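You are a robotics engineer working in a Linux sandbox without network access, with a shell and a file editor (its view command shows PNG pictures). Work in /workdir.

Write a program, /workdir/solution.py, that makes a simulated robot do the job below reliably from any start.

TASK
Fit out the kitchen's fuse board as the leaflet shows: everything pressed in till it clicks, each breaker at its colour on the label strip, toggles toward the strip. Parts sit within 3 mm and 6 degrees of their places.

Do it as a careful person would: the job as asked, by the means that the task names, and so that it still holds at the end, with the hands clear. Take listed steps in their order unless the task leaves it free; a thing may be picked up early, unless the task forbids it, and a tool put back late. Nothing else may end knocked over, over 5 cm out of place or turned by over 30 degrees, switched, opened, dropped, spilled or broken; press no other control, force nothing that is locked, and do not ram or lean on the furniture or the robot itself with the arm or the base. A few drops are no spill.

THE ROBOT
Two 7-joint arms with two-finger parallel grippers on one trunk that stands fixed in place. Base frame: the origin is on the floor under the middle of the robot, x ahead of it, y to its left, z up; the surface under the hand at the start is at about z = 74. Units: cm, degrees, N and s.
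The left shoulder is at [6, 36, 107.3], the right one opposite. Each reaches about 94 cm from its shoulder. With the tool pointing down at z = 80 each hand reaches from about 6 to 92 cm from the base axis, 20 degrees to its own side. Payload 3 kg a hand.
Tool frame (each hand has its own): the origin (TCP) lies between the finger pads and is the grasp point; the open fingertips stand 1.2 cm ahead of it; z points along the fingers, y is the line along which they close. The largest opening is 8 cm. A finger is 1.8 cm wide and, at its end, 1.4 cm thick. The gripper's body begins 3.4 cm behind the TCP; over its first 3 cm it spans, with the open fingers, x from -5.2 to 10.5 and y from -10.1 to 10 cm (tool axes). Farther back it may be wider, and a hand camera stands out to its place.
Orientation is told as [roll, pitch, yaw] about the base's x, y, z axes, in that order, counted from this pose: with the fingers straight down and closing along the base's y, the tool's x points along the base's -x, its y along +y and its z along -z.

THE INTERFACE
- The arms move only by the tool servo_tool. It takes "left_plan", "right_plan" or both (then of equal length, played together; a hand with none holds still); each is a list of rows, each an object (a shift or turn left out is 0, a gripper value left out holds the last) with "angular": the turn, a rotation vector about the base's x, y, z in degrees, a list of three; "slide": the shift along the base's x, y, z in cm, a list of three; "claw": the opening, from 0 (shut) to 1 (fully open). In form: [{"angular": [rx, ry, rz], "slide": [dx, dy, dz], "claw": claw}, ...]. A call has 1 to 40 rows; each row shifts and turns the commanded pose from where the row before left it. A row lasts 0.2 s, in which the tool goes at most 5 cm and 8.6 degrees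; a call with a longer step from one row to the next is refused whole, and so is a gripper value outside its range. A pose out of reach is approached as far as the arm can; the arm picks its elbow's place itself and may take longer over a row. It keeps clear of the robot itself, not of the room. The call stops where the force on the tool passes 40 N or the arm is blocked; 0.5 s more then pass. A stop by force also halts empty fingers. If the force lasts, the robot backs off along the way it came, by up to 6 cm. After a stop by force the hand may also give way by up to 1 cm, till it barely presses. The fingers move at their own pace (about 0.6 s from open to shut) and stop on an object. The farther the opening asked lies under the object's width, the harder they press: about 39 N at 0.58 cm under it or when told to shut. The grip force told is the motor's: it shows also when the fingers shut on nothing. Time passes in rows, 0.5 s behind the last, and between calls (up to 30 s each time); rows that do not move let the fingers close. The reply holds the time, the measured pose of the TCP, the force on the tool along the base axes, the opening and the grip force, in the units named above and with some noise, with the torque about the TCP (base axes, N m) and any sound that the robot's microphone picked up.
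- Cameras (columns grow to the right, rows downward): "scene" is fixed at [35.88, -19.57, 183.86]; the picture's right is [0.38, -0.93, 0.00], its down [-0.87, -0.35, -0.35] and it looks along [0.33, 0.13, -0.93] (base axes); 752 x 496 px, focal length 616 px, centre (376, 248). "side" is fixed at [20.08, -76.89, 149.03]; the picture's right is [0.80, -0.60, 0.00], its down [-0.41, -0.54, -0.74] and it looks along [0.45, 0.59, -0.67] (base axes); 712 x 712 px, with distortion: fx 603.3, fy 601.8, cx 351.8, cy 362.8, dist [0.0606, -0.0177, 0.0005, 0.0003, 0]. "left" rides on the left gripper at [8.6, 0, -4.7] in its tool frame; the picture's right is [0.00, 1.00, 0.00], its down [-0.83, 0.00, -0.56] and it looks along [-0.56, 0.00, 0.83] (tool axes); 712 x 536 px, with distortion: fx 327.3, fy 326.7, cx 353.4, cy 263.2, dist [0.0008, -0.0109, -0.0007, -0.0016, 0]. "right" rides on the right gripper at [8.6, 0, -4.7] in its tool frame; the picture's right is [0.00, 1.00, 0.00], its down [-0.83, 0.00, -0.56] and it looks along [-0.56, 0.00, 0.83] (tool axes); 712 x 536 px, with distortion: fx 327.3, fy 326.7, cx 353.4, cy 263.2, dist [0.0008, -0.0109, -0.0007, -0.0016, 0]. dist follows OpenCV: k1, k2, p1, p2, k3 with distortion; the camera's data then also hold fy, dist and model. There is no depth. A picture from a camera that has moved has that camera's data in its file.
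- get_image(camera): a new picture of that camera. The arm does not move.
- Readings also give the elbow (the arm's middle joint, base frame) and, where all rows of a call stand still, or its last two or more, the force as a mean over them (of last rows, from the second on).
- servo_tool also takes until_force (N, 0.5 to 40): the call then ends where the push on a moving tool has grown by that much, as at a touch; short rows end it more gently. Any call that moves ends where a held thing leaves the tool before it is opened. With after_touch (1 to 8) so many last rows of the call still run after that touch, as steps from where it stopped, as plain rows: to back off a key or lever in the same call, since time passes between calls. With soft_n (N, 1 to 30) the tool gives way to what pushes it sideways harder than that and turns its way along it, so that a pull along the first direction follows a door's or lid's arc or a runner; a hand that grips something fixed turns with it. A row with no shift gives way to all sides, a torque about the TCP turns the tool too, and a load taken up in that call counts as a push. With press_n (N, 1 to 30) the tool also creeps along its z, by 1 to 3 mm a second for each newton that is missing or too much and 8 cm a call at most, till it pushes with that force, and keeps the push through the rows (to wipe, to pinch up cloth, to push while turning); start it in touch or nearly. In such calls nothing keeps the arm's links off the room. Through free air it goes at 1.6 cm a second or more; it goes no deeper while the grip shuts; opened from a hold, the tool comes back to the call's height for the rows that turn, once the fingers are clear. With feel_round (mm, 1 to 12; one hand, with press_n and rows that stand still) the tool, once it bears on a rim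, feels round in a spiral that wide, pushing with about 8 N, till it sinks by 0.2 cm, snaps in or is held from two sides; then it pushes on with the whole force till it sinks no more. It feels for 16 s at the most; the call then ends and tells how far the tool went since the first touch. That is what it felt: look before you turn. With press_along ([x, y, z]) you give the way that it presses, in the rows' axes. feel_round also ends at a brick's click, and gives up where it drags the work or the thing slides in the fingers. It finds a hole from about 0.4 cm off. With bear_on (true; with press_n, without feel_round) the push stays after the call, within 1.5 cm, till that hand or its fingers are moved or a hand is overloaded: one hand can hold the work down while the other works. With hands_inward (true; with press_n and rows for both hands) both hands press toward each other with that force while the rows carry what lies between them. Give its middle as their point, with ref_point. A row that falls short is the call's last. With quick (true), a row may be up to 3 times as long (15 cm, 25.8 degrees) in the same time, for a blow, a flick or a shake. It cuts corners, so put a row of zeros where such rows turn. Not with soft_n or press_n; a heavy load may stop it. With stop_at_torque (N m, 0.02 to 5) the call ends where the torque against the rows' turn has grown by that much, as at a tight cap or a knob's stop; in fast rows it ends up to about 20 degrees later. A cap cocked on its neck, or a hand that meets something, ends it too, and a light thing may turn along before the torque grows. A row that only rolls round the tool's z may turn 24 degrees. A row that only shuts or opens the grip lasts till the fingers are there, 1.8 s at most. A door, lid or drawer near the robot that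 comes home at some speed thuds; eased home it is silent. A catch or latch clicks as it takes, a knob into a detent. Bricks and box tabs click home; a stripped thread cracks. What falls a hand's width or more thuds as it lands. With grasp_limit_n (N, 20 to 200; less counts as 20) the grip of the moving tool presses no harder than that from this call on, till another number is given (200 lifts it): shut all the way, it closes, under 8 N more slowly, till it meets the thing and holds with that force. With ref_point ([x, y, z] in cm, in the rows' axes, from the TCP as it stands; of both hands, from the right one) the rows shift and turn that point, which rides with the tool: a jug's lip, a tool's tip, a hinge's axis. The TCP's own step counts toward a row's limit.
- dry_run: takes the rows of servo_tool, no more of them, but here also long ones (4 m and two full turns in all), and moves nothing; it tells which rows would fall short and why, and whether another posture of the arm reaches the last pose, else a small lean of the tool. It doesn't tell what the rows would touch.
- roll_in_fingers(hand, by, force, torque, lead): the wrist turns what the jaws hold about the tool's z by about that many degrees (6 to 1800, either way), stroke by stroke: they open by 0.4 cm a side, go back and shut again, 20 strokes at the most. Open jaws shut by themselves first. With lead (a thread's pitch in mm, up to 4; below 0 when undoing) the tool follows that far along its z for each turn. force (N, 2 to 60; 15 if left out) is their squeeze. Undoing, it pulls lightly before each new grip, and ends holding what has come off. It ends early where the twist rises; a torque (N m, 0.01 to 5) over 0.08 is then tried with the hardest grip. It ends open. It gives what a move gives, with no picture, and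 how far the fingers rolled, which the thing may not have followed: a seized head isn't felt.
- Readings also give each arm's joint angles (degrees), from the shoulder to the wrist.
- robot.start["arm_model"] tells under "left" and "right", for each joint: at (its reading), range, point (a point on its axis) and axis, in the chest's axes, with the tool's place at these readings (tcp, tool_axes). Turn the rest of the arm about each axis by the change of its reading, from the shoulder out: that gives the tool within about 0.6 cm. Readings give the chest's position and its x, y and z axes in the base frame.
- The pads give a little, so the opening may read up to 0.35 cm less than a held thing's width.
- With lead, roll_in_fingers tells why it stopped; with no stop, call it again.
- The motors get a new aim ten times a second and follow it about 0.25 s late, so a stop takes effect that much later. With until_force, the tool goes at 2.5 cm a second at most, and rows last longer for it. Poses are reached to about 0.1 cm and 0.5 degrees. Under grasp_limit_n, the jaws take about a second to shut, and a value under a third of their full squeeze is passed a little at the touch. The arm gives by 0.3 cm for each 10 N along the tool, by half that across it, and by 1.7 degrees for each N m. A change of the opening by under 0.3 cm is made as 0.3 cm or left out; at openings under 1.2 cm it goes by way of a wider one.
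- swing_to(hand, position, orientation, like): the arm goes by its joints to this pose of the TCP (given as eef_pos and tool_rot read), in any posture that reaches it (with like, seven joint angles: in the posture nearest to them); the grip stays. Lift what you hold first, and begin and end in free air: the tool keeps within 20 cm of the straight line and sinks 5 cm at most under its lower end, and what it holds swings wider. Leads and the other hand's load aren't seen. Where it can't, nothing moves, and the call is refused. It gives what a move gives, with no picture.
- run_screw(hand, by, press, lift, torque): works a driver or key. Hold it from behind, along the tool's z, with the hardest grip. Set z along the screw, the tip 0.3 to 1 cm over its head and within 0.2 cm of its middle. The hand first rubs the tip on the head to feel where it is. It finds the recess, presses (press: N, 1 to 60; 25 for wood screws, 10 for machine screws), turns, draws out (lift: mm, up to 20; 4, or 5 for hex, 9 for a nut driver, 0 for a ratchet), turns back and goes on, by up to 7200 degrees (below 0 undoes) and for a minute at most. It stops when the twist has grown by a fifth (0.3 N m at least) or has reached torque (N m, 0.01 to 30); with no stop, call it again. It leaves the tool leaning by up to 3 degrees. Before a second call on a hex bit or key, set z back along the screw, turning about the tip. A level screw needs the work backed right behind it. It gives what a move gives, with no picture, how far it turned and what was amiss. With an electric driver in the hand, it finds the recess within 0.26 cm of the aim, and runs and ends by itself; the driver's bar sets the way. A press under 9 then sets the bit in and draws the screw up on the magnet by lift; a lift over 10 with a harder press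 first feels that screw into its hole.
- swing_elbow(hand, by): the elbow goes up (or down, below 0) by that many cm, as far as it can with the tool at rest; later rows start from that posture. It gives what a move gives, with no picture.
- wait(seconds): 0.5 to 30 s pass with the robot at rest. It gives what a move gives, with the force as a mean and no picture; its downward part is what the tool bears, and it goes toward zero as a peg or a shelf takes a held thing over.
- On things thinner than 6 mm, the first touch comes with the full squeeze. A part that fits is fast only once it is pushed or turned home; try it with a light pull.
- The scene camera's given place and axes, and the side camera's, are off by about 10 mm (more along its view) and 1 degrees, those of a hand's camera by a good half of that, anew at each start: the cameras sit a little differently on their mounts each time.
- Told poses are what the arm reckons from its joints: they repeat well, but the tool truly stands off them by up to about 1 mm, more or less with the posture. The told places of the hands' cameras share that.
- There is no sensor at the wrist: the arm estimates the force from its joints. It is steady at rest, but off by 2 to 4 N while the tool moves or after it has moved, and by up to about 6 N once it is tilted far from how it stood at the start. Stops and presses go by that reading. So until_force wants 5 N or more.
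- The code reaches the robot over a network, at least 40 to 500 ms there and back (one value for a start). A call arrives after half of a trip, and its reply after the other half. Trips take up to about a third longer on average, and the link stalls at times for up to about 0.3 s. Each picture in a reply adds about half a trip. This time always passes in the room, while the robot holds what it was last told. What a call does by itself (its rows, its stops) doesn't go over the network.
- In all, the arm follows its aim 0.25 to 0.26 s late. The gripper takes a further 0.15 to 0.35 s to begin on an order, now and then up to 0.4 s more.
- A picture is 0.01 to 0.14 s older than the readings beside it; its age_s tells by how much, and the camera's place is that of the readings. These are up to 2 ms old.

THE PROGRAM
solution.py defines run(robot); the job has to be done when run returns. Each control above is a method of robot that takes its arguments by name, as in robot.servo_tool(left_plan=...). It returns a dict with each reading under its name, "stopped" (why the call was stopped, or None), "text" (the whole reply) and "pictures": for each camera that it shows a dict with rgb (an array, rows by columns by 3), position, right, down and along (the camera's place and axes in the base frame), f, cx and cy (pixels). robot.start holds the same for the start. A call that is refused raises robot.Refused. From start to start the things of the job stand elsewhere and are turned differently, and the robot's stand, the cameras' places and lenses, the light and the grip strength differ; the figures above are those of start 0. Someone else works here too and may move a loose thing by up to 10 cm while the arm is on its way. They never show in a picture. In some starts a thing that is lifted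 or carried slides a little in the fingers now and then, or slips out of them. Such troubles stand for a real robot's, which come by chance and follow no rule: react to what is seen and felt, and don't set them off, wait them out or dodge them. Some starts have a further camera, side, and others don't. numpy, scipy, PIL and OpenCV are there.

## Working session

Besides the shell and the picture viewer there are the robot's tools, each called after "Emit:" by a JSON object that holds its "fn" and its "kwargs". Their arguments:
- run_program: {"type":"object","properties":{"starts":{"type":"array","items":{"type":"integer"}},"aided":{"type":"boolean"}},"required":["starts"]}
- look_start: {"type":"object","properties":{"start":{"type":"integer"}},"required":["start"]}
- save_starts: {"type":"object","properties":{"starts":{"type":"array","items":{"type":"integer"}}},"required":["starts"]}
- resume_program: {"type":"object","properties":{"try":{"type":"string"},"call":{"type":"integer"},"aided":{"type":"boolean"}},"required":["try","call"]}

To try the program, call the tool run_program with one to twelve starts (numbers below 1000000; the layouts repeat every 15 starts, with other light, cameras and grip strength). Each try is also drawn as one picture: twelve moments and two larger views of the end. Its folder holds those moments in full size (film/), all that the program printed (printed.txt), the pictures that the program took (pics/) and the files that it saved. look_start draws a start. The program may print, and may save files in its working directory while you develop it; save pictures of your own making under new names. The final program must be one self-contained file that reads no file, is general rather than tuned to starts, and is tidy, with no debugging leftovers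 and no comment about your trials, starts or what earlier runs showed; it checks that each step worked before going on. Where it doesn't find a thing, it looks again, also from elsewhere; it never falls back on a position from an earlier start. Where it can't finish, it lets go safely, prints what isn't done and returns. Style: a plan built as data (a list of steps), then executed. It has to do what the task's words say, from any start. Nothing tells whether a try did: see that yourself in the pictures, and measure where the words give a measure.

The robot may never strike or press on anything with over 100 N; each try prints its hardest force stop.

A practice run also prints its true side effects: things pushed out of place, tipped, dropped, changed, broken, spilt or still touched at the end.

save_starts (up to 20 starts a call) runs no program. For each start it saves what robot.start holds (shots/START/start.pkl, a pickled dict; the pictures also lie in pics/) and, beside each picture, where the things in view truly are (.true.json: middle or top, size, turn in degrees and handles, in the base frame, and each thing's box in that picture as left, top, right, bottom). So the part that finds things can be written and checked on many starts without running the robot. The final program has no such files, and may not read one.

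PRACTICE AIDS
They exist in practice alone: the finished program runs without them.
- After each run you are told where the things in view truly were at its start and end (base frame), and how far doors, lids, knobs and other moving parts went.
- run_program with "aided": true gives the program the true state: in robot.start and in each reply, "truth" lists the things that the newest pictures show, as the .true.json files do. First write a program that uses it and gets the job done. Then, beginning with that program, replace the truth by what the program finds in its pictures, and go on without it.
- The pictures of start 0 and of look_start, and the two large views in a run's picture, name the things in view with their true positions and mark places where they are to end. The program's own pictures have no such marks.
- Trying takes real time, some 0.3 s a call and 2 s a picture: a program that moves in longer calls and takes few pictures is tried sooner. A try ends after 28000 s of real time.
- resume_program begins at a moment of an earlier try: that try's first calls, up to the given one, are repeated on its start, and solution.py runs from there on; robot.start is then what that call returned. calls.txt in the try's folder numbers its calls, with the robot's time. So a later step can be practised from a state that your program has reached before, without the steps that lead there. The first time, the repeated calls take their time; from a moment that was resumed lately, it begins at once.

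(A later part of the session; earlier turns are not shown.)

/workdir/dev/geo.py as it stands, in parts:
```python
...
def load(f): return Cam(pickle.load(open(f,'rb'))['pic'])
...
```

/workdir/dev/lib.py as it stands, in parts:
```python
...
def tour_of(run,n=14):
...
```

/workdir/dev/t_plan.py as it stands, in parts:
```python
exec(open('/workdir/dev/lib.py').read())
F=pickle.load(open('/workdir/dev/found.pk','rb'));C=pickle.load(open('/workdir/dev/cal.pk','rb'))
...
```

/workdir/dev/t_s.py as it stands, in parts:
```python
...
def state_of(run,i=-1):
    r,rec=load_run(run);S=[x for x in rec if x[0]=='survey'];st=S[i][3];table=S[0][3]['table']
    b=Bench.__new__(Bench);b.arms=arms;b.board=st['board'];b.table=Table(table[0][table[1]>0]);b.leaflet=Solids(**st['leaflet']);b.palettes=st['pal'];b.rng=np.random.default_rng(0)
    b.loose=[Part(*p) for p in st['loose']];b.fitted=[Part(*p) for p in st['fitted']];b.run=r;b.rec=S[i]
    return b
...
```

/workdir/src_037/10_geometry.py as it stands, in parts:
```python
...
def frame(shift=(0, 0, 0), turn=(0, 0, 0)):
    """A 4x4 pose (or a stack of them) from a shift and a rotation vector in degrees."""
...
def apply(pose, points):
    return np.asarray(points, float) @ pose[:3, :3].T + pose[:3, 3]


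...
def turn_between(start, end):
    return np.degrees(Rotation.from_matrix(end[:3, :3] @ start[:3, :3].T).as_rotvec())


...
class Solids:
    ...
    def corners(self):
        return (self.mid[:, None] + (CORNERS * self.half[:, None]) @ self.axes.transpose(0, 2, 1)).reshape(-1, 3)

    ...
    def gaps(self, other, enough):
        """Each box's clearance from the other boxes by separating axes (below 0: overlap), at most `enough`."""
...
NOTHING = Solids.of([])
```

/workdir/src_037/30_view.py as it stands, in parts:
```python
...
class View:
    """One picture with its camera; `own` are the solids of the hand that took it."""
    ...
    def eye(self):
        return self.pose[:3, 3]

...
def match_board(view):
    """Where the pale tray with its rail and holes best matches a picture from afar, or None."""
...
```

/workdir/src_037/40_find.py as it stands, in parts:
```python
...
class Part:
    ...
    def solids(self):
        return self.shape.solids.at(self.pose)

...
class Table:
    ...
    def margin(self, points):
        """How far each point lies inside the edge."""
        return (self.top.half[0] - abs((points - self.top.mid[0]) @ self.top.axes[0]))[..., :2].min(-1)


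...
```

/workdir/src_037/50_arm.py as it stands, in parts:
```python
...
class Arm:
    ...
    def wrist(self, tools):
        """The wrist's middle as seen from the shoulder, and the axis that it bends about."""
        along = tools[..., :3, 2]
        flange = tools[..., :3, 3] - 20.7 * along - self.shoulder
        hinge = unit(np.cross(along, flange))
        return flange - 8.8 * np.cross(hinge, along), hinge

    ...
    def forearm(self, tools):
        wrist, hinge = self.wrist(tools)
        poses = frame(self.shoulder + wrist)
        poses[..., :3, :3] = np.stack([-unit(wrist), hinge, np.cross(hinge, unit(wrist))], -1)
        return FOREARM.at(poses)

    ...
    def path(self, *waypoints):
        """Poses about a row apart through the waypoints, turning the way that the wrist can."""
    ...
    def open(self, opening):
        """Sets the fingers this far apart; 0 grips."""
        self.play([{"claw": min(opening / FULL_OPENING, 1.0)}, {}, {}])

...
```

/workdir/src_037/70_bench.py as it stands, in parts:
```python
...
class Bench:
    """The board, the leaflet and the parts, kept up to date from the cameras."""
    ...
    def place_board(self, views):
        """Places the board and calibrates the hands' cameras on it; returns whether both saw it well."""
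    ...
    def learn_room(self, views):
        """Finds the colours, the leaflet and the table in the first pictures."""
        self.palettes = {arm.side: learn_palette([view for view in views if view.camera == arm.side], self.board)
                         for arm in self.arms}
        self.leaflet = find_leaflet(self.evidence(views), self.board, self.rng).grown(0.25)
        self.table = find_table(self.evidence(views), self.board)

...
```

```bash
cd /workdir; cat src/80_job.py; cat dev/lib.py dev/t_s.py
```

```text
# ----------------------------------------------------------------- the job

BAR_COLOURS = ("green", "blue", "blue")  # from left to right, as the leaflet shows them


@dataclass
class Step:
    """A kind of part to be pressed into a seat, which is a pose in the board's frame."""
    kind: str
    seat: np.ndarray
    place: str


def make_plan(labels):
    """The leaflet's steps in its order: grommets, bars, then the modules from left to right."""
    rows = list(zip(ROW_YS, ("left", "middle", "right"), BAR_COLOURS))
    return ([Step("grommet", frame((HOLE_X, y, FLOOR - 0.75)), f"{name} hole") for y, name, _ in rows]
            + [Step(f"{colour} bar", frame((RIB_X, y, FLOOR)), f"{name} rib") for y, name, colour in rows]
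            + [Step(f"{colour} module", frame((RAIL_X, y, FLOOR + 0.2)), f"label {number} of the strip")
               for number, (colour, y) in enumerate(labels, 1)])


class Fitter:
    """Carries out steps: takes parts, brings them over and presses them home."""

    def __init__(self, bench):
        self.bench, self.shunned, self.doubted = bench, [], []

    @property
    def planner(self):
        bench = self.bench
        return Planner(bench.arms, bench.table, bench.board, bench.ground, bench.fixed, bench.loose, self.shunned)

    def choose(self, step):
        """The easiest next move toward a step that the arm can really make."""
        bench = self.bench
        if all(part.kind != step.kind for part in bench.loose):
            raise Trouble(f"no {step.kind} was found")
        for _ in range(8):
            move = self.planner.next_move(step.kind, bench.board @ step.seat)
            if not move:
                break
            bench.make_room_for(move.arm)
            taking, leaving = move.ends
            way = raised(taking, 10), taking, raised(taking, 10), raised(leaving, 10), leaving
            if move.arm.can_follow(*way):
                return move
            self.shunned.append((move.arm, leaving if move.arm.can_follow(*way[:3]) else taking))
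        raise Trouble(f"no grip on the {step.kind} was found")

    def reach(self, move):
        """Brings the open hand over the part and looks at it; returns whether the move still suits its pose."""
        arm, part, planned = move.arm, move.part, move.part.pose
        arm.open(move.opening)
        self.bench.travel(arm, part.pose @ move.approach)
        if not self.bench.check_place(arm, part) and all(np.linalg.norm(part.centre - p) > 0.5 for p in self.doubted):
            self.doubted.append(part.centre)
            raise Trouble(f"the {part.kind} is not where it was seen")
        return np.linalg.norm((part.pose - planned)[:3] * (4, 4, 4, 1)) < 0.8

    def take(self, move):
        arm, part = move.arm, move.part
        tool = part.pose @ move.approach
        arm.go(raised(tool, arm.pose[2, 3] - tool[2, 3]), within=0.15)
        if not arm.lower(tool, stride=0.5):
            arm.go(tool, within=0.15, until_force=8)
        elif arm.pose[2, 3] - tool[2, 3] > 0.35:
            raise Trouble(f"the hand met something on its way down to the {part.kind}")
        arm.open(0)
        part.pose = arm.pose @ np.linalg.inv(move.grip)
        if abs(arm.reading("opening") - move.width) > 0.45:
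            raise Trouble(f"the fingers did not close on the {part.kind} as they should")
        arm.open(arm.reading("opening") - 0.3)  # jaws that drive on would shoot a slipping part away

    def drag(self, move):
        arm, (start, end) = move.arm, move.ends
        arm.go(raised(start, arm.pose[2, 3] - start[2, 3]), within=0.15)
        if arm.lower(raised(start, 0.6), stride=0.5) or not arm.lower(raised(start, -0.8)):
            raise Trouble(f"the fingertips did not meet the top of the {move.part.kind}")
        arm.drag((end - start)[:3, 3] * (1, 1, 0))
        arm.lift()
        self.bench.find_again(move.part, move.goal)

    def sight(self, move):
        """Measures the hold and the goal in one picture; returns the goal."""
        if not move.arm.holding:
            raise Trouble("the part left the fingers")
        bench = self.bench
        view = bench.look(move.arm)
        move.grip = bench.check_hold(move.arm, view, move.part, move.grip)
        if move.purpose != "seat":
            return move.goal
        held = move.part.shape.solids.at(move.arm.pose @ np.linalg.inv(move.grip))
        return bench.check_seat(view, move.goal, (solids_of(bench.fitted + bench.loose) + held).grown(0.2))

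    def set_down(self, move):
        arm = move.arm
        self.bench.carry(move, move.goal @ move.grip)
        tool = self.sight(move) @ move.grip
        arm.go(raised(tool, arm.pose[2, 3] - tool[2, 3]))
        if not (arm.lower(raised(tool, 0.6), stride=0.5) or arm.lower(raised(tool, -0.8))):
            raise Trouble(f"the {move.part.kind} did not meet the table")
        arm.open(move.width + 1.6)
        arm.lift()
        move.part.pose = move.goal
        if not move.part.level:
            self.bench.find_again(move.part, come_to_rest(move.part.shape, move.goal))

    def hook(self, move):
        """Draws the catch in with the held module, and puts that back where it stood."""
        arm, origin = move.arm, move.part.pose
        self.bench.carry(move, move.goal @ move.grip)
        tool = self.sight(move) @ move.grip
        arm.go(raised(tool, arm.pose[2, 3] - tool[2, 3]), within=0.15)
        arm.lower(raised(tool, -0.15))
        if arm.pose[2, 3] - tool[2, 3] > 0.35:
            raise Trouble(f"the {move.part.kind} did not go over the {move.catch.kind}")
        arm.follow(np.array([arm.pose, move.pull @ arm.pose]), stride=0.4, until_force=15)
        arm.lift()
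        move.catch.pose = move.pull @ move.catch.pose
        self.set_down(replace(move, goal=origin))
        self.bench.find_again(move.catch, move.catch.pose)

    def push_on_top(self, move):
        """Lets go of a part that sits in its seat, and presses on its top with the shut fingertips."""
        arm, top = move.arm, apply(move.goal, move.part.shape.hull[:, 2].max() * UP)
        arm.open(move.width + 1.6)
        arm.lift()
        arm.open(0)
        tips = apply(arm.pose, [(x, 0, 1.2) for x in (-0.9, 0.9)])
        tool = frame(top - tips[tips[:, 2].argmin()]) @ arm.pose
        arm.go(raised(tool, 1.5), within=0.15, until_force=12)
        arm.lower(raised(tool, -0.3))
        arm.press()

    def press_home(self, move):
        arm, is_module = move.arm, move.part.sort == "module"
        aside, hover = frame((0, -0.4 * is_module, 0)), 2.8 if is_module else 1.5
        self.bench.carry(move, move.goal @ aside @ move.grip)
        tool = self.sight(move) @ aside @ move.grip
        arm.go(raised(tool, arm.pose[2, 3] - tool[2, 3]), within=0.15)
        arm.lower(raised(tool, hover), stride=0.5)
        for _ in range(3):
            tool = self.sight(move) @ frame((0, -0.03 * is_module, 0)) @ move.grip
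            arm.clicked = False
            arm.go(raised(tool, hover), within=0.05, until_force=12)
            arm.lower(raised(tool, -0.1))
            if arm.pose[2, 3] - tool[2, 3] > 0.3:
                arm.feel()
            miss = arm.pose[:3, 3] - tool[:3, 3]
            if miss[2] < 0.45 and np.hypot(*miss[:2]) < 0.6:
                arm.press()
                if not arm.clicked and move.part.kind == "grommet":
                    self.push_on_top(move)
            if arm.clicked:
                arm.open(move.width + 1.6 if arm.holding else 0)
                arm.lift()
                self.bench.loose.remove(move.part)
                self.bench.fitted.append(Part(move.part.kind, move.goal))
                return
            arm.lift()
            if not arm.holding:
                break
        raise Trouble(f"the {move.part.kind} did not click")

    def let_go(self, move):
        """Puts a part that is still held down on a free place of the table, and gets the hand clear."""
        arm = move.arm
        if arm.holding and np.linalg.norm((arm.pose - move.ends[0])[:3, 3]) > 1:
            with suppress(Trouble):
                self.bench.carry(move, self.planner.refuge(move).ends[1])
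            with suppress(Trouble):
                if arm.holding:
                    arm.lower(raised(arm.pose, TABLE_Z - arm.pose[2, 3]), stride=0.4)
        arm.open(max(move.width + 1.6, arm.reading("opening")))
        with suppress(Trouble):
            arm.go(raised(arm.pose, max(TABLE_Z + 14 - arm.pose[2, 3], 0)))

    def carry_out(self, step, kinds):
        """Makes moves till the step's part is home. After any trouble, the parts of these kinds are sought anew."""
        actions = {"seat": self.press_home, "park": self.set_down, "drag": self.drag, "hook": self.hook}
        troubles, unsure, self.shunned, self.doubted = 0, False, [], []
        for _ in range(30):
            move = None
            try:
                if unsure:
                    self.bench.survey(kinds)
                    unsure = False
                move = self.choose(step)
                if not self.reach(move):
                    continue
                if move.purpose != "drag":
                    self.take(move)
                actions[move.purpose](move)
                if move.purpose == "seat":
                    return
            except Trouble as trouble:
                troubles += 1 if move else 3
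                if move:
                    self.shunned += [(move.arm, tool) for tool in move.ends[:1 if move.purpose == "seat" else 2]]
                    self.let_go(move)
                    self.bench.loose = [part for part in self.bench.loose if part is not move.part]
                if troubles > 11:
                    raise
                print(f"{step.place}: {trouble}; looking again.")
                unsure = True
        raise Trouble("too many moves were needed")


def run(robot):
    bench, plan = Bench(robot), None
    try:
        views = bench.find_board()
        bench.learn_room(views)
        plan = make_plan(bench.read_labels(views))
        bench.survey([step.kind for step in plan], views)
        fitter = Fitter(bench)
        while plan:
            fitter.carry_out(plan[0], [step.kind for step in plan])
            plan.pop(0)
        print("All parts clicked home.")
    except Trouble as trouble:
        undone = "; ".join(f"{step.kind} at {step.place}" for step in plan) if plan else "everything"
        print(f"Stopped: {trouble}. Not fitted: {undone}.")
    with suppress(Trouble):
        bench.make_room_for(None)
import glob,pickle,time,json,sys,os
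for f in sorted(glob.glob('/workdir/src/[1-8]*.py')): exec(compile(open(f).read(),f,'exec'))
def toolpose(o,h):
    T=frame(o[h+'_eef_pos']);T[:3,:3]=Rotation.from_euler('xyz',o[h+'_tool_rot'],degrees=True).as_matrix()@np.diag([-1.,1,-1]);return T
def lv(f,cam):
    d=pickle.load(open(f,'rb'))
    own=NOTHING if cam=='scene' else hand_at(toolpose(d['o'],cam),d['o'][cam+'_opening'])[:6].grown(0.2)
    v=View(cam,d['pic'],own);v.o=d['o'];v.name=os.path.basename(f)[:-4];return v
def rundir(s): return sorted(glob.glob('/workdir/runs/01[01]_start%d'%s))[-1]
def survey(s):
    r=rundir(s)
    return lv(r+'/s0.pkl','scene'),[lv(r+'/r%d.pkl'%i,'right') for i in range(7)],[lv(r+'/l%d.pkl'%i,'left') for i in range(7)]
def draw(v,things,blockers=NOTHING,sc=1,col=(0,255,0)):
    im=cv2.resize(np.ascontiguousarray(v.rgb[:,:,::-1]),None,fx=sc,fy=sc,interpolation=cv2.INTER_CUBIC)
    for shape,pose in things:
        P=apply(pose,shape.outline[:,0]);k=(((shape.outline[:,2:]@pose[:3,:3].T)*(v.eye-P)[:,None]).sum(2)>=0).all(1)
        k&=v.sees(P,blockers+shape.core.at(pose))
        for q in v.project(P[k]): cv2.circle(im,tuple(int(round(a)) for a in ((q+.5)*sc-.5)),0 if sc<2 else 1,col,-1)
    return im if v.camera=='scene' else np.ascontiguousarray(im[::-1,::-1])
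def sheet(ims,cols,out='/workdir/v/a.png'):
    H=max(i.shape[0] for i in ims);W=max(i.shape[1] for i in ims)
    ims=[cv2.copyMakeBorder(i,0,H-i.shape[0],0,W-i.shape[1],0) for i in ims]
    while len(ims)%cols: ims.append(ims[0]*0)
    cv2.imwrite(out,np.vstack([np.hstack(ims[k:k+cols]) for k in range(0,len(ims),cols)]))
np.set_printoptions(precision=3,suppress=True,linewidth=200)
NAMES={'cable grommet':'grommet','green earth bar':'green bar','blue neutral bar':'blue bar','red main switch':'red module','black trip switch':'black module','white blank':'white module'}
def kind_of(n): return NAMES.get(n) or (n.split()[0]+' module' if n.endswith('breaker') else None)
def truth(s):
    T=json.load(open('/workdir/shots/%d/pics/000_scene.true.json'%(s%15)))['things']
    A=[t for v in pickle.load(open(rundir(s)+'/truth.pk','rb')).values() if v for t in v]+T
    out=[]
    for t in A:
        k=kind_of(t['name'])
        if k and not any(np.hypot(*(p[:2,3]-t['centre'][:2]))<.5 for _,p in out): out.append((k,flat(*t['centre'][:2],t['yaw']+90)))
    return out
def calsurvey(s):
    S,R,L=survey(s);B,err=pickle.load(open('/workdir/dev/cal.pk','rb'))[s]
    for v in R+L: v.correct(err[v.camera])
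    return S,R,L,B
def load_run(r):
    r=glob.glob('/workdir/runs/%s*'%r)[0];return r,pickle.load(open(r+'/rec.pk','rb'))
def rv(r,d):
    if isinstance(r,tuple): r=r[0]
    fs=sorted((f for f in glob.glob(r+'/pics/*.png') if '/000_' not in f),key=lambda f:int(os.path.basename(f).split('_')[0]))
    cs=[int(l.split()[0]) for l in open(r+'/calls.txt') if 'get_image' in l];f=fs[cs.index(d['call'])]
    v=View(d['camera'],dict(d['pic'],rgb=cv2.imread(f)[:,:,::-1].copy()),Solids(**d['own']));v.pose=d['pose']@frame(np.array((0,-.56,.83))*.06*(os.path.basename(r)<'016'));v.call=d['call'];v.own.mid=v.own.mid+(os.path.basename(r)<'016')*.3*v.own.axes[:,:,1]*FINGER_SIDES[:len(v.own),None];v.truth=d['truth'];return v
def crop(v,things,pt,half=110,sc=3,cols=((0,255,0),(0,0,255),(255,0,255)),blockers=NOTHING,txt=''):
    u,w=v.project(pt).round().astype(int);x0,y0=max(0,min(u-half,712-2*half)),max(0,min(w-half,536-2*half))
    im=cv2.resize(np.ascontiguousarray(v.rgb[y0:y0+2*half,x0:x0+2*half,::-1]),None,fx=sc,fy=sc,interpolation=cv2.INTER_CUBIC)
    im=(255*(im/255.)**.7).astype(np.uint8)
    for (shape,pose),col in zip(things,cols):
        P=apply(pose,shape.outline[:,0]);k=(((shape.outline[:,2:]@pose[:3,:3].T)*(v.eye-P)[:,None]).sum(2)>=0).all(1)
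        k&=v.sees(P,blockers+shape.core.at(pose))
        for q in v.project(P[k]): cv2.circle(im,tuple(int(round(a)) for a in ((q-(x0,y0)+.5)*sc-.5)),1,col,-1)
    im=np.ascontiguousarray(im[::-1,::-1]);cv2.putText(im,'%d %s'%(getattr(v,'call',0),txt),(4,18),0,.6,(0,255,255),2);return im
def tour_of(run,n=14):
    r=glob.glob('/workdir/runs/%s*'%run)[0]
    fs=sorted((f for f in glob.glob(r+'/pics/*.png') if '/000_' not in f and ('left' in f or 'right' in f)),key=lambda f:int(os.path.basename(f).split('_')[0]))[:n]
    out=[]
    for f in fs:
        j=json.load(open(f[:-3]+'json'));j['rgb']=cv2.imread(f)[:,:,::-1].copy()
        v=View('left' if 'left' in f else 'right',j)
        cam=frame(CAMERA_IN_TOOL);cam[:3,:3]=Rotation.from_matrix(np.array([(0,1,0),(-.83,0,-.56),(-.56,0,.83)]).T).as_matrix()
        v.own=hand_at(v.told@np.linalg.inv(cam),8.6)[:6].grown(.2);out.append(v)
    return out
NOX=1
exec(open('/workdir/dev/t_x.py').read())
def state_of(run,i=-1):
    r,rec=load_run(run);S=[x for x in rec if x[0]=='survey'];st=S[i][3];table=S[0][3]['table']
    b=Bench.__new__(Bench);b.arms=arms;b.board=st['board'];b.table=Table(table[0][table[1]>0]);b.leaflet=Solids(**st['leaflet']);b.palettes=st['pal'];b.rng=np.random.default_rng(0)
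    b.loose=[Part(*p) for p in st['loose']];b.fitted=[Part(*p) for p in st['fitted']];b.run=r;b.rec=S[i]
    return b
def plan_of(b): return Planner(arms,b.table,b.board,b.ground,b.fixed,b.loose,[])

def play_step(b,k,seat,lim=-1):
    for it in range(10):
        t=time.time();m=plan_of(b).next_move(k,b.board@seat)
        if m is None: print('  NONE');return 99
        if m.cost>lim: print(desc(m,k),'t%.0f'%(time.time()-t),flush=True)
        m.part.pose=m.goal if m.purpose!='park' else come_to_rest(m.part.shape,m.goal)
        if m.purpose=='seat': b.loose.remove(m.part);b.fitted.append(m.part);return it+1
```

```bash
cd /workdir; export OMP_NUM_THREADS=1; nproc; cat dev/t_x.py | head -30
cat > dev/t_strip.py <<'E'
exec(open('/workdir/dev/lib.py').read())
from multiprocessing import Pool
runs=[os.path.basename(r) for r in sorted(glob.glob('/workdir/runs/*')) if len(glob.glob(r+'/pics/*.png'))>20 and os.path.exists(r+'/calls.txt')]
def one(run):
    try:
        r=glob.glob('/workdir/runs/%s'%run)[0]
        views=tour_of(run)
        if len(views)<14: return None
        S=sorted(glob.glob(r+'/pics/*scene.png'))[-1];j=json.load(open(S[:-3]+'json'));j['rgb']=cv2.imread(S)[:,:,::-1].copy()
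        b=Bench.__new__(Bench);b.mounts={};b.board=match_board(View('scene',j));b.arms=[type('A',(),{'side':s}) for s in('right','left')]
        if b.board is None or not b.place_board(views): return None
        b.table=None;b.leaflet=NOTHING;b.fitted=[];b.loose=[];b.rng=np.random.default_rng(0)
        b.learn_room(views)
        return run,dict(board=b.board,mounts=b.mounts,pal=b.palettes,leaflet=vars(b.leaflet),table=(b.table.grid,b.table.margin(b.table.grid)+.01))
    except Exception as e:
        print(run,repr(e));return None
with Pool(4) as p: R=[x for x in p.map(one,runs,1) if x]
pickle.dump(dict(R),open('/workdir/dev/tours.pk','wb'));print(len(R),len(runs),[r for r,_ in R])
E
timeout 570 python3 dev/t_strip.py
```

```text
1
NOMAIN=1
exec(open('/workdir/dev/t_plan.py').read())
def why(pl,p,N=8):
    g=GRIPS[p.kind];T=g.at(p.pose,True);print(p.kind,p.centre,yaw_of(p.pose))
    for a in arms:
        st=a.stretch(T);tw=a.bearing(T)[2]
        ok=np.isfinite(g.costs)&np.isfinite(a.strain(T))&(abs(T[...,2,1])<.7)
        if not ok.any(): continue
        idx=np.argwhere(ok);h=hand_at(T[ok],g.openings[ok],np.broadcast_to(g.widths,ok.shape)[ok]);h=h.grown(np.tile(0.2*(FINGER_SIDES==0),ok.sum())[:,None]);fa=a.forearm(T[ok])
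        G=lambda o:np.c_[h.gaps(o,3).reshape(ok.sum(),-1),fa.gaps(o,3)]
        gr,fx,al=G(pl.ground),G(pl.fixed),G(solids_of(q for q in pl.parts if q is not p))
        good=np.flatnonzero(gr.min(1)>=.08);print(a.side,ok.sum(),len(good))
        for k in good[np.argsort(-(np.minimum(fx.min(1),.5)+.1*np.minimum(al.min(1),.5))[good])][:N]:
            i,j=idx[k];print('  ',i,'w%.2f tilt %.0f st %.1f twist %.0f'%(g.widths[j],tilt_of(T[i,j]),st[i,j],tw[i,j]),g.tools[0,j,:3,3].round(1),'fixed %.1f (box %d) loose %.1f (box %d)'%(fx[k].min(),fx[k].argmin(),al[k].min(),al[k].argmin()))
if 'NOX' not in globals():
    parts=[Part(k,p) for k,p in F[44][0]];pl=planner(44,parts,[])
    why(pl,[q for q in parts if q.kind=='green bar'][0])
    for q in parts:
        if q.kind=='blue bar': print(q.centre,pl.taking(q).min(),pl.taking(q,*parts).min())
031_start101 IndexError('list index out of range')
030_start101 IndexError('list index out of range')
24 27 ['032_start1200', '032_start1201', '032_start1202', '032_start1203', '032_start1204', '032_start1205', '034_start106', '034_start107', '034_start108', '034_start109', '034_start110', '034_start1204', '035_start1206', '035_start1207', '035_start1208', '035_start1209', '035_start1210', '035_start1211', '037_start111', '037_start112', '037_start113', '037_start114', '037_start115', '037_start116']
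```

```bash
cd /workdir; for r in 024_start69 026_start84 028_start95 028_start99 034_start110 037_start113; do echo "== $r"; grep -n -B3 leant runs/$r/log.txt | cut -c1-260 | head -24; done
```

```text
== 024_start69
223-    c243 l n26  [91.59, 20.26, 84.31] [0.0, 34.9, -163.7] F [1.0, 0.8, 2.7] op 8.02 0.1 t 586.4 
224-  place [ 0.    0.01 -0.  ]/[-0.  -0.  -0.1] share 0.72 True
225-    c245 l n2  [91.6, 20.29, 84.36] [0.1, 35.0, -163.6] F [0.8, 0.8, 3.0] op 8.02 0.0 t 588.5 
226:    c246 l n19 until=6  [91.66, 20.22, 76.13] [0.4, 35.2, -163.4] F [0.4, 1.7, 1.1] op 8.02 0.1 t 593.1 ['the left forearm leant on something, up to 10 N']
227:    c247 l n2 until=8  [91.67, 20.16, 76.17] [0.3, 35.5, -163.9] F [0.4, 1.4, 2.8] op 8.02 0.1 t 594.3 ['the left forearm leant on something, up to 23 N']
228:    c248 l n2 until=8  [91.56, 20.31, 75.88] [-0.5, 34.8, -163.9] F [1.5, 0.5, 2.0] op 8.02 0.0 t 595.6 ['the left forearm leant on something, up to 23 N']
229:    c249 l n3  [91.56, 20.35, 75.85] [-0.3, 34.7, -163.8] F [1.3, 0.5, 2.6] op 6.92 43.2 t 597.2 ['the left forearm leant on something, up to 25 N']
230:    c250 l n18  [58.28, -14.95, 84.26] [-0.3, 34.4, 179.6] F [1.8, 0.2, 1.9] op 6.92 42.9 t 601.8 ['the left forearm leant on something, up to 22 N']
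== 026_start84
249-    c261 l n26  [91.57, 20.25, 84.32] [-0.1, 35.2, -163.9] F [1.4, -1.7, 1.3] op 7.98 0.0 t 541.3 
250-  place [ 0.02 -0.06 -0.  ]/[-0.  0. -0.] share 0.77 True
251-    c263 l n2  [91.59, 20.25, 84.37] [0.1, 34.7, -163.8] F [1.7, -1.7, 1.0] op 7.98 0.0 t 542.6 
252:    c264 l n19 until=6  [91.67, 20.22, 76.17] [0.3, 35.4, -163.6] F [-0.9, -0.9, 0.1] op 7.98 0.2 t 547.0 ['the left forearm leant on something, up to 11 N']
253:    c265 l n2 until=8  [91.7, 20.23, 76.05] [0.0, 35.2, -163.8] F [-1.0, -1.7, -0.1] op 7.98 0.1 t 548.0 ['the left forearm leant on something, up to 22 N']
254:    c266 l n2 until=8  [91.63, 20.26, 75.86] [0.1, 34.8, -163.7] F [-1.2, -1.5, -0.6] op 7.98 0.0 t 549.1 ['the left forearm leant on something, up to 24 N']
255:    c267 l n3  [91.62, 20.19, 75.91] [0.2, 35.1, -163.5] F [-1.1, -0.9, -0.6] op 6.92 41.0 t 551.2 ['the left forearm leant on something, up to 24 N']
256:    c268 l n18  [57.78, -11.83, 82.15] [-0.4, 34.4, 179.5] F [0.4, -2.1, -1.4] op 6.92 40.7 t 555.7 ['the left forearm leant on something, up to 22 N']
== 028_start95
100-    c107 elbow right [-13.0, 65.2, 7.9, 59.9, -22.8, 21.5, -159.5] None
101-  place [-0.03 -0.12  0.  ]/[-0. -0. -0.] share 1.00 True
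102-    c109 r n2  [92.51, -47.86, 85.82] [0.0, 34.9, 166.3] F [-2.1, -0.1, 0.4] op 4.54 0.1 t 228.6 
103:    c110 r n22 until=6  [92.55, -47.84, 75.98] [-0.1, 35.1, 166.8] F [-1.3, 0.3, 0.6] op 4.54 0.1 t 233.7 ['the right forearm leant on something, up to 7 N']
104:    c111 r n2 until=8  [92.61, -47.86, 76.03] [-0.1, 35.3, 166.7] F [-1.5, 0.5, 0.9] op 4.54 0.1 t 234.8 ['the right forearm leant on something, up to 11 N']
105:    c112 r n2 until=8  [92.54, -47.87, 76.0] [-0.2, 35.0, 166.1] F [-1.7, 1.5, 1.0] op 4.54 0.1 t 235.9 ['the right forearm leant on something, up to 17 N']
106:    c113 r n2 until=8  [92.55, -47.79, 76.12] [0.1, 35.4, 166.6] F [-2.8, 1.1, 0.4] op 4.54 0.0 t 237.0 ['the right forearm leant on something, up to 29 N']
107:    c114 r n3  [92.54, -47.83, 76.08] [-0.1, 35.4, 166.4] F [-2.4, 0.8, 1.7] op 2.84 42.6 t 238.7 ['the right forearm leant on something, up to 28 N']
108:    c115 r n3  [92.62, -47.81, 76.17] [-0.1, 35.5, 166.3] F [-2.9, 1.5, 0.6] op 2.86 26.6 t 240.4 ['the right forearm leant on something, up to 24 N']
109:    c116 r n17  [69.15, -64.06, 83.3] [0.3, 34.0, 90.5] F [-2.2, 0.9, 0.4] op 2.86 26.9 t 244.5 ['the right forearm leant on something, up to 6 N']
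== 028_start99
185-    c185 l n26  [91.6, 20.29, 84.35] [-0.1, 35.0, -163.9] F [2.0, 1.6, -0.2] op 7.98 0.0 t 355.4 
186-  place [ 0.04 -0.06 -0.  ]/[ 0.  -0.  -0.3] share 0.78 True
187-    c187 l n2  [91.61, 20.29, 84.35] [-0.1, 35.0, -163.8] F [2.0, 1.7, -0.1] op 7.98 0.0 t 356.5 
188:    c188 l n19 until=6  [91.77, 20.18, 76.22] [0.2, 35.3, -164.2] F [1.7, 1.6, -0.2] op 7.98 0.1 t 360.8 ['the left forearm leant on something, up to 13 N']
189:    c189 l n2 until=8  [91.72, 20.2, 76.16] [0.2, 35.2, -164.2] F [1.1, 1.1, -0.4] op 7.98 0.1 t 361.8 ['the left forearm leant on something, up to 22 N']
190:    c190 l n2 until=8  [91.66, 20.24, 76.07] [0.2, 35.1, -163.7] F [1.4, 1.7, -0.5] op 7.98 0.1 t 362.8 ['the left forearm leant on something, up to 30 N']
191:    c191 l n2 until=8  [91.66, 20.3, 76.07] [0.2, 35.1, -164.1] F [1.3, 1.4, -0.2] op 7.98 0.3 t 363.7 ['the left forearm leant on something, up to 34 N', 'hardest press of base, trunk or arm so far: 33 N']
192:    c192 l n3  [91.78, 20.19, 76.09] [0.3, 35.3, -164.1] F [0.4, 1.5, -1.1] op 6.9 39.7 t 364.7 ['the left forearm leant on something, up to 40 N', 'hardest press of base, trunk or arm so far: 39 N', 'stops so far: 1', 'stopped in row 1 (left hand): the ar
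193:    c193 l n3  [91.79, 20.19, 76.07] [0.2, 35.2, -164.2] F [1.6, 2.0, 1.9] op 6.92 20.7 t 365.9 ['the left forearm leant on something, up to 6 N', 'hardest press of base, trunk or arm so far: 39 N', 'stops so far: 1']
== 034_start110
104-    c110 elbow right [-17.4, 66.7, 15.2, 58.5, -31.1, 22.8, -158.3] None
105-  place [ 0.08 -0.06  0.  ]/[ 0. -0. -0.] share 1.00 True
106-    c112 r n2  [92.5, -47.84, 85.8] [0.3, 35.2, 167.9] F [0.6, 0.6, 0.1] op 4.56 0.1 t 249.7 
107:    c113 r n22 until=6  [92.59, -47.76, 76.1] [-0.1, 35.2, 168.1] F [0.9, 0.0, 1.3] op 4.56 0.2 t 255.1 ['the right forearm leant on something, up to 35 N', 'stops so far: 1', 'stopped in row 22 (right hand): the arm was blocked (forearm on something outsi
== 037_start113
106-    c115 r n28  [93.48, -43.06, 87.05] [0.2, 40.3, 162.7] F [-0.4, 0.0, -1.3] op 4.54 0.0 t 296.0 
107-  place [ 0.11 -0.02  0.  ]/[ 0. -0. -0.] share 1.00 True
108-    c117 r n2  [93.48, -43.02, 87.05] [-0.4, 39.9, 162.3] F [-0.7, -2.6, -0.7] op 4.54 0.0 t 297.7 
109:    c118 r n23 until=6  [93.75, -43.06, 77.25] [-0.1, 40.8, 162.4] F [-0.3, -1.9, -0.4] op 4.54 0.1 t 303.1 ['the right forearm leant on something, up to 26 N']
110:    c119 r n2 until=8  [93.79, -43.15, 77.17] [-0.8, 40.6, 162.0] F [-1.4, 0.2, 0.5] op 4.54 0.2 t 304.6 ['the right forearm leant on something, up to 44 N', 'hardest press of base, trunk or arm so far: 44 N', 'stops so far: 1', 'stopped in row 2 (right ha
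111-  !take: the hand met something on its way
112:    c120 r n3  [93.8, -43.15, 77.18] [-0.8, 40.6, 162.0] F [-1.5, 0.2, 0.0] op 4.54 0.0 t 306.0 ['the right forearm leant on something, up to 7 N', 'hardest press of base, trunk or arm so far: 44 N', 'stops so far: 1']
113:    c121 r n5  [93.8, -43.18, 87.82] [-0.7, 40.5, 162.0] F [-1.1, 0.9, 1.1] op 4.54 0.0 t 307.8 ['the right forearm leant on something, up to 7 N', 'hardest press of base, trunk or arm so far: 44 N', 'stops so far: 1']
```

```bash
cd /workdir; export OMP_NUM_THREADS=1; sed -n 108,116p runs/034_start110/calls.txt | cut -c1-300; cat dev/t_plan.py; sed -n 100,125p runs/034_start110/log.txt | cut -c1-330; python3 -c "
import pickle;d=pickle.load(open('/workdir/shots/113/start.pkl','rb'));import pprint;pprint.pprint(d['arm_model'],width=200,compact=True)"
```

```text
108 240.7 s servo_tool
109 247.2 s servo_tool
110 248.3 s swing_elbow
111 248.5 s get_image
112 249.7 s servo_tool
113 255.1 s servo_tool
114 256.9 s servo_tool
115 258.2 s servo_tool
116 262.5 s servo_tool
exec(open('/workdir/dev/lib.py').read())
F=pickle.load(open('/workdir/dev/found.pk','rb'));C=pickle.load(open('/workdir/dev/cal.pk','rb'))
st=load_run('016_start44')[1][0][3];F[44]=(st['loose'],{**st['leaflet'],'half':st['leaflet']['half']-.5},st['table']);C[44]=(st['board'],)
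class Rb: start=pickle.load(open('/workdir/shots/0/start.pkl','rb'))
arms=[Arm(Rb,'right'),Arm(Rb,'left')]
ORDER='red black purple blue orange green white black purple purple orange green white'.split()
def steps():
    o=[('grommet',frame((HOLE_X,y,.8))) for y in (10,0,-10)]+[(c+' bar',frame((RIB_X,y,FLOOR))) for c,y in (('green',10),('blue',0),('blue',-10))]
    y=14.4
    for c in ORDER:
        w=MODULE_UNITS[c]*PITCH;o.append((c+' module',frame((RAIL_X,y-w/2,1.75))));y-=w
    return o
def desc(m,k):
    T0,T1=m.ends
    tl=lambda T:'%d/%d/%.1f'%(round(np.linalg.norm(m.arm.bearing(T)[0])),m.arm.bearing(T)[1],m.arm.stretch(T))
    return '  %s: %s %s(%.0f,%.0f) w%.1f/%.1f o%.1f %s -> %s %s c%.1f'%(k,m.arm.side[0],m.part.kind*(m.part.kind!=k),*m.part.pose[:2,3],m.width,m.opening,np.hypot(*m.grip[:2,3]),tl(T0),'seat' if m.purpose=='seat' else m.purpose+'%s up%.0f'%(m.goal[:2,3].round(),np.degrees(np.arccos(min(1,m.goal[2,2])))),tl(T1),m.cost)
def planner(s,parts,fitted):
    P,leaf,table=F[s];bs=BOARD.solids.at(C[s][0])
    return Planner(arms,Table(table[0][table[1]>0]),C[s][0],TABLE+bs[:1],bs[1:]+Solids(**leaf).grown(np.array((.25,1.05,.25)))+solids_of(fitted),parts,[])
def solve_step(s,parts,fitted,k,seat,out,lim):
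    for it in range(10):
        m=planner(s,parts,fitted).next_move(k,seat)
        if m is None: out.append('  NONE '+k);parts.remove(next(p for p in parts if p.kind==k));return 99
        if m.cost>lim or m.part.kind!=k or m.opening>m.width+1.7: out.append(desc(m,k))
        m.part.pose=m.goal if m.purpose!='park' else come_to_rest(m.part.shape,m.goal)
        if m.purpose=='seat': parts.remove(m.part);fitted.append(m.part);return it+1
    return 98
if __name__=='__main__' and 'NOMAIN' not in globals():
  for s in map(int,sys.argv[1:]):
    t=time.time();parts=[Part(k,p@HALF_TURN if abs(yaw_of(p))>90 else p) for k,p in F[s][0]];fitted=[];out=[]
    n=sum(solve_step(s,parts,fitted,k,C[s][0]@seat,out,21) for k,seat in steps())
    print(s,'moves',n,'t %.1f'%(time.time()-t));print('\n'.join(out),flush=True)
    c106 r n2  [82.48, -17.2, 79.31] [-0.3, -10.0, 0.1] F [1.1, -0.7, 0.8] op 4.56 0.2 t 238.5 
MOVE c107 for grommet right hole: right grommet [ 92.92 -47.87  74.82] w3.0/4.6 tilt35 head168 st70.9 -> park[ 70.97 -69.02] up0 tilt35 head75 st64.2 cost 13.5 t1.3
    c108 r n3  [82.47, -17.2, 79.28] [-0.3, -10.0, 0.1] F [1.1, -0.7, 0.6] op 4.56 0.0 t 240.7 
    c109 r n28  [92.54, -47.68, 85.82] [-0.2, 35.0, 168.1] F [1.7, 2.4, 0.5] op 4.56 0.0 t 247.2 
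    c110 elbow right [-17.4, 66.7, 15.2, 58.5, -31.1, 22.8, -158.3] None
  place [ 0.08 -0.06  0.  ]/[ 0. -0. -0.] share 1.00 True
    c112 r n2  [92.5, -47.84, 85.8] [0.3, 35.2, 167.9] F [0.6, 0.6, 0.1] op 4.56 0.1 t 249.7 
    c113 r n22 until=6  [92.59, -47.76, 76.1] [-0.1, 35.2, 168.1] F [0.9, 0.0, 1.3] op 4.56 0.2 t 255.1 ['the right forearm leant on something, up to 35 N', 'stops so far: 1', 'stopped in row 22 (right hand): the arm was blocked (forearm on something outside); the co']
    c114 r n3  [92.57, -47.78, 76.11] [-0.1, 35.2, 168.1] F [1.2, -0.1, 1.5] op 2.82 36.9 t 256.9 ['stops so far: 1']
    c115 r n3  [92.57, -47.78, 76.11] [-0.1, 35.2, 168.1] F [1.2, -0.2, 1.1] op 2.87 16.4 t 258.2 ['stops so far: 1']
    c116 r n18  [71.16, -68.62, 79.45] [0.1, 35.2, 74.9] F [0.7, -2.1, 0.5] op 2.87 16.2 t 262.5 ['stops so far: 1']
    c117 elbow right [-10.6, 54.5, -12.9, 81.2, -33.9, 48.3, -69.4] None
  hold [-0.04  0.07 -0.26]/[-0.6  0.3 -0.1] share 0.99 of 2
    c119 r n2  [71.11, -68.63, 79.44] [-0.3, 34.4, 74.7] F [1.1, -0.9, 2.3] op 2.87 15.8 t 265.0 ['stops so far: 1']
    c120 r n7 until=6  [71.15, -68.55, 76.7] [-0.3, 34.4, 75.3] F [0.8, -2.8, 1.7] op 2.87 16.0 t 267.0 ['stops so far: 1']
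    c121 r n7 until=6  [71.13, -68.56, 76.1] [-0.3, 34.5, 75.2] F [1.3, -1.4, 2.1] op 2.87 16.5 t 268.8 ['stops so far: 1', 'stopped in row 5 (right hand): the force on the tool changed by as much as was asked; the ']
    c122 r n3  [71.13, -68.57, 76.09] [0.2, 34.3, 75.5] F [-0.7, -1.8, 2.4] op 4.57 0.2 t 270.4 ['stops so far: 1']
    c123 r n2  [71.16, -68.51, 80.64] [-0.1, 34.2, 75.0] F [-0.2, -2.8, 1.3] op 4.57 0.0 t 271.5 ['stops so far: 1']
MOVE c124 for grommet right hole: right grommet [ 70.97 -69.02  74.83] w3.0/4.6 tilt5 head-15 st63.3 -> SEAT tilt5 head-0 st67.9 cost 1.0 t0.6
    c125 r n3  [71.1, -68.59, 80.53] [0.0, 34.3, 75.0] F [1.0, -2.1, 1.1] op 4.57 0.1 t 273.2 ['stops so far: 1']
    c126 r n17  [70.98, -69.0, 85.54] [-0.2, -5.1, -15.0] F [0.2, -1.2, -0.2] op 4.57 0.1 t 277.3 ['stops so far: 1']
  place [0.02 0.02 0.  ]/[ 0.   0.  -0.2] share 1.00 True
    c128 r n2  [70.98, -68.99, 85.52] [-0.3, -5.1, -14.9] F [0.2, -1.2, -0.1] op 4.57 0.1 t 278.6 ['stops so far: 1']
    c129 r n20 until=6  [70.96, -68.97, 76.19] [0.5, -5.0, -15.6] F [0.7, -0.6, 1.9] op 4.57 0.0 t 283.3 ['stops so far: 1']
    c130 r n2 until=8  [70.96, -68.98, 76.11] [0.1, -4.8, -15.1] F [0.8, -1.5, 2.1] op 4.57 0.1 t 284.4 ['stops so far: 1']
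    c131 r n3  [70.96, -68.98, 76.1] [0.1, -4.8, -15.1] F [0.8, -1.5, 2.2] op 2.86 37.1 t 286.1 ['stops so far: 1']
{'left': {'at': [7.2, -13.43, 6.89, 142.54, 2.07, 50.8, 12.59],
          'axis': [[0.0, 0.0, -1.0], [0.1253, 0.9921, 0.0], [0.2305, -0.0291, -0.9726], [0.2401, 0.9703, 0.0279], [-0.7565, 0.1691, 0.6317], [0.218, 0.976, -0.0001], [-0.0003, 0.0002, 1.0]],
          'point': [[6.0, 36.0, 0.0], [6.0, 36.0, 0.0], [-1.28, 36.92, 30.74], [6.5, 34.94, 32.64], [40.57, 27.02, 14.77], [40.57, 27.02, 14.77], [49.16, 25.1, 4.07]],
          'range': [[-164.0, 164.0], [-99.0, 99.0], [-164.0, 164.0], [6.0, 174.0], [-164.0, 164.0], [-33.0, 179.0], [-209.0, 119.0]],
          'slides': [False, False, False, False, False, False, False],
          'tcp': [49.16, 25.1, -5.93],
          'tool_axes': [[-1.0, 0.0, -0.0003], [0.0, 1.0, -0.0002], [0.0003, -0.0002, -1.0]]},
 'right': {'at': [5.02, 5.36, 2.03, 114.61, -0.24, 59.99, 7.12],
           'axis': [[0.0, 0.0, 1.0], [-0.0874, 0.9962, 0.0], [0.0931, 0.0082, 0.9956], [-0.1226, 0.9925, 0.0033], [0.8595, 0.1078, -0.4996], [-0.1246, 0.9922, -0.0002], [0.0007, -0.0002, -1.0]],
           'point': [[6.0, -36.0, 0.0], [6.0, -36.0, 0.0], [8.94, -35.74, 31.46], [17.09, -34.73, 30.69], [54.19, -30.11, 18.65], [54.19, -30.11, 18.65], [62.93, -29.01, 7.96]],
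           'range': [[-164.0, 164.0], [-99.0, 99.0], [-164.0, 164.0], [6.0, 174.0], [-164.0, 164.0], [-33.0, 179.0], [-209.0, 119.0]],
           'slides': [False, False, False, False, False, False, False],
           'tcp': [62.94, -29.02, -2.04],
           'tool_axes': [[-1.0, -0.0006, -0.0007], [-0.0006, 1.0, -0.0002], [0.0007, -0.0002, -1.0]]}}
```

```bash
cd /workdir; export OMP_NUM_THREADS=1
cat > dev/t_fa.py <<'E'
exec(open('/workdir/dev/t_s.py').read())
AM=pickle.load(open('/workdir/shots/113/start.pkl','rb'))['arm_model']
def fk(side,q):
    m=AM[side];T=np.eye(4);Ts=[]
    for a,p,at,qq in zip(m['axis'],m['point'],m['at'],q):
        p=np.array(p);T=T@frame(p)@frame(turn=np.array(a)*(qq-at))@frame(-p);Ts.append(T)
    tool=frame(m['tcp']);tool[:3,:3]=np.array(m['tool_axes']).T
    C=frame((0,0,107.3))
    return C@T@tool,[(apply(C@t,p),t[:3,:3]@a) for t,p,a in zip(Ts,m['point'],m['axis'])]
def ik(side,q,goal):
    q=np.array(q,float)
    for _ in range(60):
        T=fk(side,q)[0];e=np.r_[goal[:3,3]-T[:3,3],turn_between(T,goal)]
        J=np.array([np.r_[(t:=fk(side,q+d*.01)[0])[:3,3]-T[:3,3],turn_between(T,t)]/.01 for d in np.eye(7)]).T
        q+=np.linalg.pinv(J)@(e*min(1,1/np.abs(e).max()))
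    return q
def tp(p,r): 
    T=frame(p);T[:3,:3]=Rotation.from_euler('xyz',r,degrees=True).as_matrix()@np.diag([-1.,1,-1]);return T
if 'NOF' not in globals():
  for run,side,q,T in [('034_start110','right',[-17.4,66.7,15.2,58.5,-31.1,22.8,-158.3],tp([92.59,-47.76,76.1],[-.1,35.2,168.1])),
                     ('028_start95','right',[-13.0,65.2,7.9,59.9,-22.8,21.5,-159.5],tp([92.55,-47.84,76.0],[-.1,35.1,166.8])),
                     ('028_start99','left',[10,-65,0,59,0,21.5,-159.5],tp([91.77,20.18,76.22],[.2,35.3,-164.2])),
                     ('037_start113','right',[-13.0,65.2,7.9,59.9,-22.8,21.5,-159.5],tp([93.75,-43.06,77.25],[-.1,40.8,162.4]))]:
    q=ik(side,q,T);_,J=fk(side,q);print(run,q)
    w,z,y=J[4][0],J[4][1],J[5][1]
    if z@(w-J[3][0])<0: z=-z
    L=frame(w);L[:3,:3]=np.c_[np.cross(y,z),y,z]
    b=state_of(run,0);arm=arms[side=='left'];fa=arm.forearm(T[None]);print(' wrist',w,'model',arm.shoulder+arm.wrist(T)[0],'z',z,'y',y,'model axes',fa.axes[0].T.round(2).tolist())
    for p in b.loose:
        g=fa.gaps(p.solids,6)[0]
        if g<3:
            c=p.solids.corners();c=c[c[:,2]>c[:,2].max()-.8];loc=apply(np.linalg.inv(L),c);k=np.argsort(abs(loc[:,0]))[:3]
            print('  ',p.kind,p.centre,'gap %.2f'%g,loc[k].round(1).tolist())
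E
python3 dev/t_fa.py
```

```text
034_start110 [ -14.959   82.312   13.946   43.775  -30.6     20.973 -160.103]
 wrist [ 73.678 -46.887  88.239] model [ 73.709 -44.861  87.975] z [ 0.821 -0.047 -0.569] y [-0.079  0.978 -0.195] model axes [[-0.95, 0.12, 0.27], [-0.11, -0.99, 0.07], [0.28, 0.03, 0.96]]
   orange module [ 73.898 -44.684  77.635] gap 1.52 [[4.1, 4.1, 6.3], [4.5, 2.5, 6.3], [5.3, 4.2, 3.4]]
   black module [ 73.132 -38.947  77.635] gap 1.27 [[3.1, 10.0, 5.7], [4.0, 10.8, 2.9], [4.4, 11.1, 2.3]]
   white module [ 77.418 -53.937  77.3  ] gap 2.15 [[4.0, -4.7, 9.4], [4.2, -6.4, 9.7], [6.7, -5.1, 5.8]]
028_start95 [ -11.917   81.583    7.601   44.394  -22.142   20.055 -161.483]
 wrist [ 73.673 -46.335  88.132] model [ 73.723 -44.824  87.932] z [ 0.81  -0.076 -0.581] y [-0.037  0.983 -0.181] model axes [[-0.95, 0.12, 0.27], [-0.1, -0.99, 0.09], [0.28, 0.05, 0.96]]
   orange module [ 73.924 -44.712  77.635] gap 1.45 [[4.1, 3.6, 6.3], [4.4, 1.9, 6.3], [5.3, 3.5, 3.5]]
   black module [ 73.186 -38.988  77.635] gap 1.07 [[3.3, 9.4, 5.5], [4.3, 10.1, 2.8], [4.5, 6.2, 4.8]]
   white module [ 77.438 -53.942  77.3  ] gap 2.26 [[3.6, -5.1, 9.6], [3.8, -6.8, 9.9], [6.3, -5.7, 6.1]]
028_start99 [   4.589 -117.541    6.33   185.339   -0.96     8.353 -155.268]
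 wrist [  6.52   34.531 122.09 ] model [73.412 20.924 89.195] z [ 0.923 -0.064  0.378] y [0.022 0.993 0.113] model axes [[-0.94, 0.21, 0.25], [-0.3, -0.88, -0.37], [0.15, -0.42, 0.89]]
   purple module [58.977 11.948 77.635] gap 2.29 [[54.8, -26.6, 33.2], [54.9, -25.5, 33.0], [55.1, -26.6, 33.8]]
   blue module [62.911 19.337 77.635] gap 2.56 [[57.1, -18.3, 36.1], [57.3, -18.7, 36.7], [57.4, -17.3, 36.6]]
   green module [73.138 17.857 77.635] gap 0.58 [[60.8, -19.6, 45.7], [60.8, -20.7, 46.0], [61.1, -19.3, 46.3]]
   orange module [77.866 12.373 77.635] gap 1.49 [[62.1, -25.5, 50.5], [62.2, -24.3, 50.5], [62.4, -25.6, 51.1]]
037_start113 [  -3.906   80.989   -3.013   45.05   -24.005   15.436 -144.778]
 wrist [ 74.132 -42.214  88.216] model [ 73.966 -40.499  87.641] z [ 0.804 -0.092 -0.587] y [-0.17   0.911 -0.376] model axes [[-0.96, 0.06, 0.28], [0.01, -0.97, 0.26], [0.28, 0.25, 0.93]]
   orange module [ 76.565 -48.493  77.635] gap 2.33 [[4.9, -2.2, 8.4], [5.3, -3.8, 8.9], [6.5, -3.1, 5.9]]
   white module [ 73.415 -42.24   77.3  ] gap 1.36 [[4.4, 2.9, 5.8], [5.2, 1.5, 5.6], [6.5, 4.4, 2.2]]
   white module [ 73.785 -40.519  77.3  ] gap 0.89 [[3.5, 4.5, 5.9], [4.3, 3.0, 5.8], [5.6, 5.9, 2.3]]
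```

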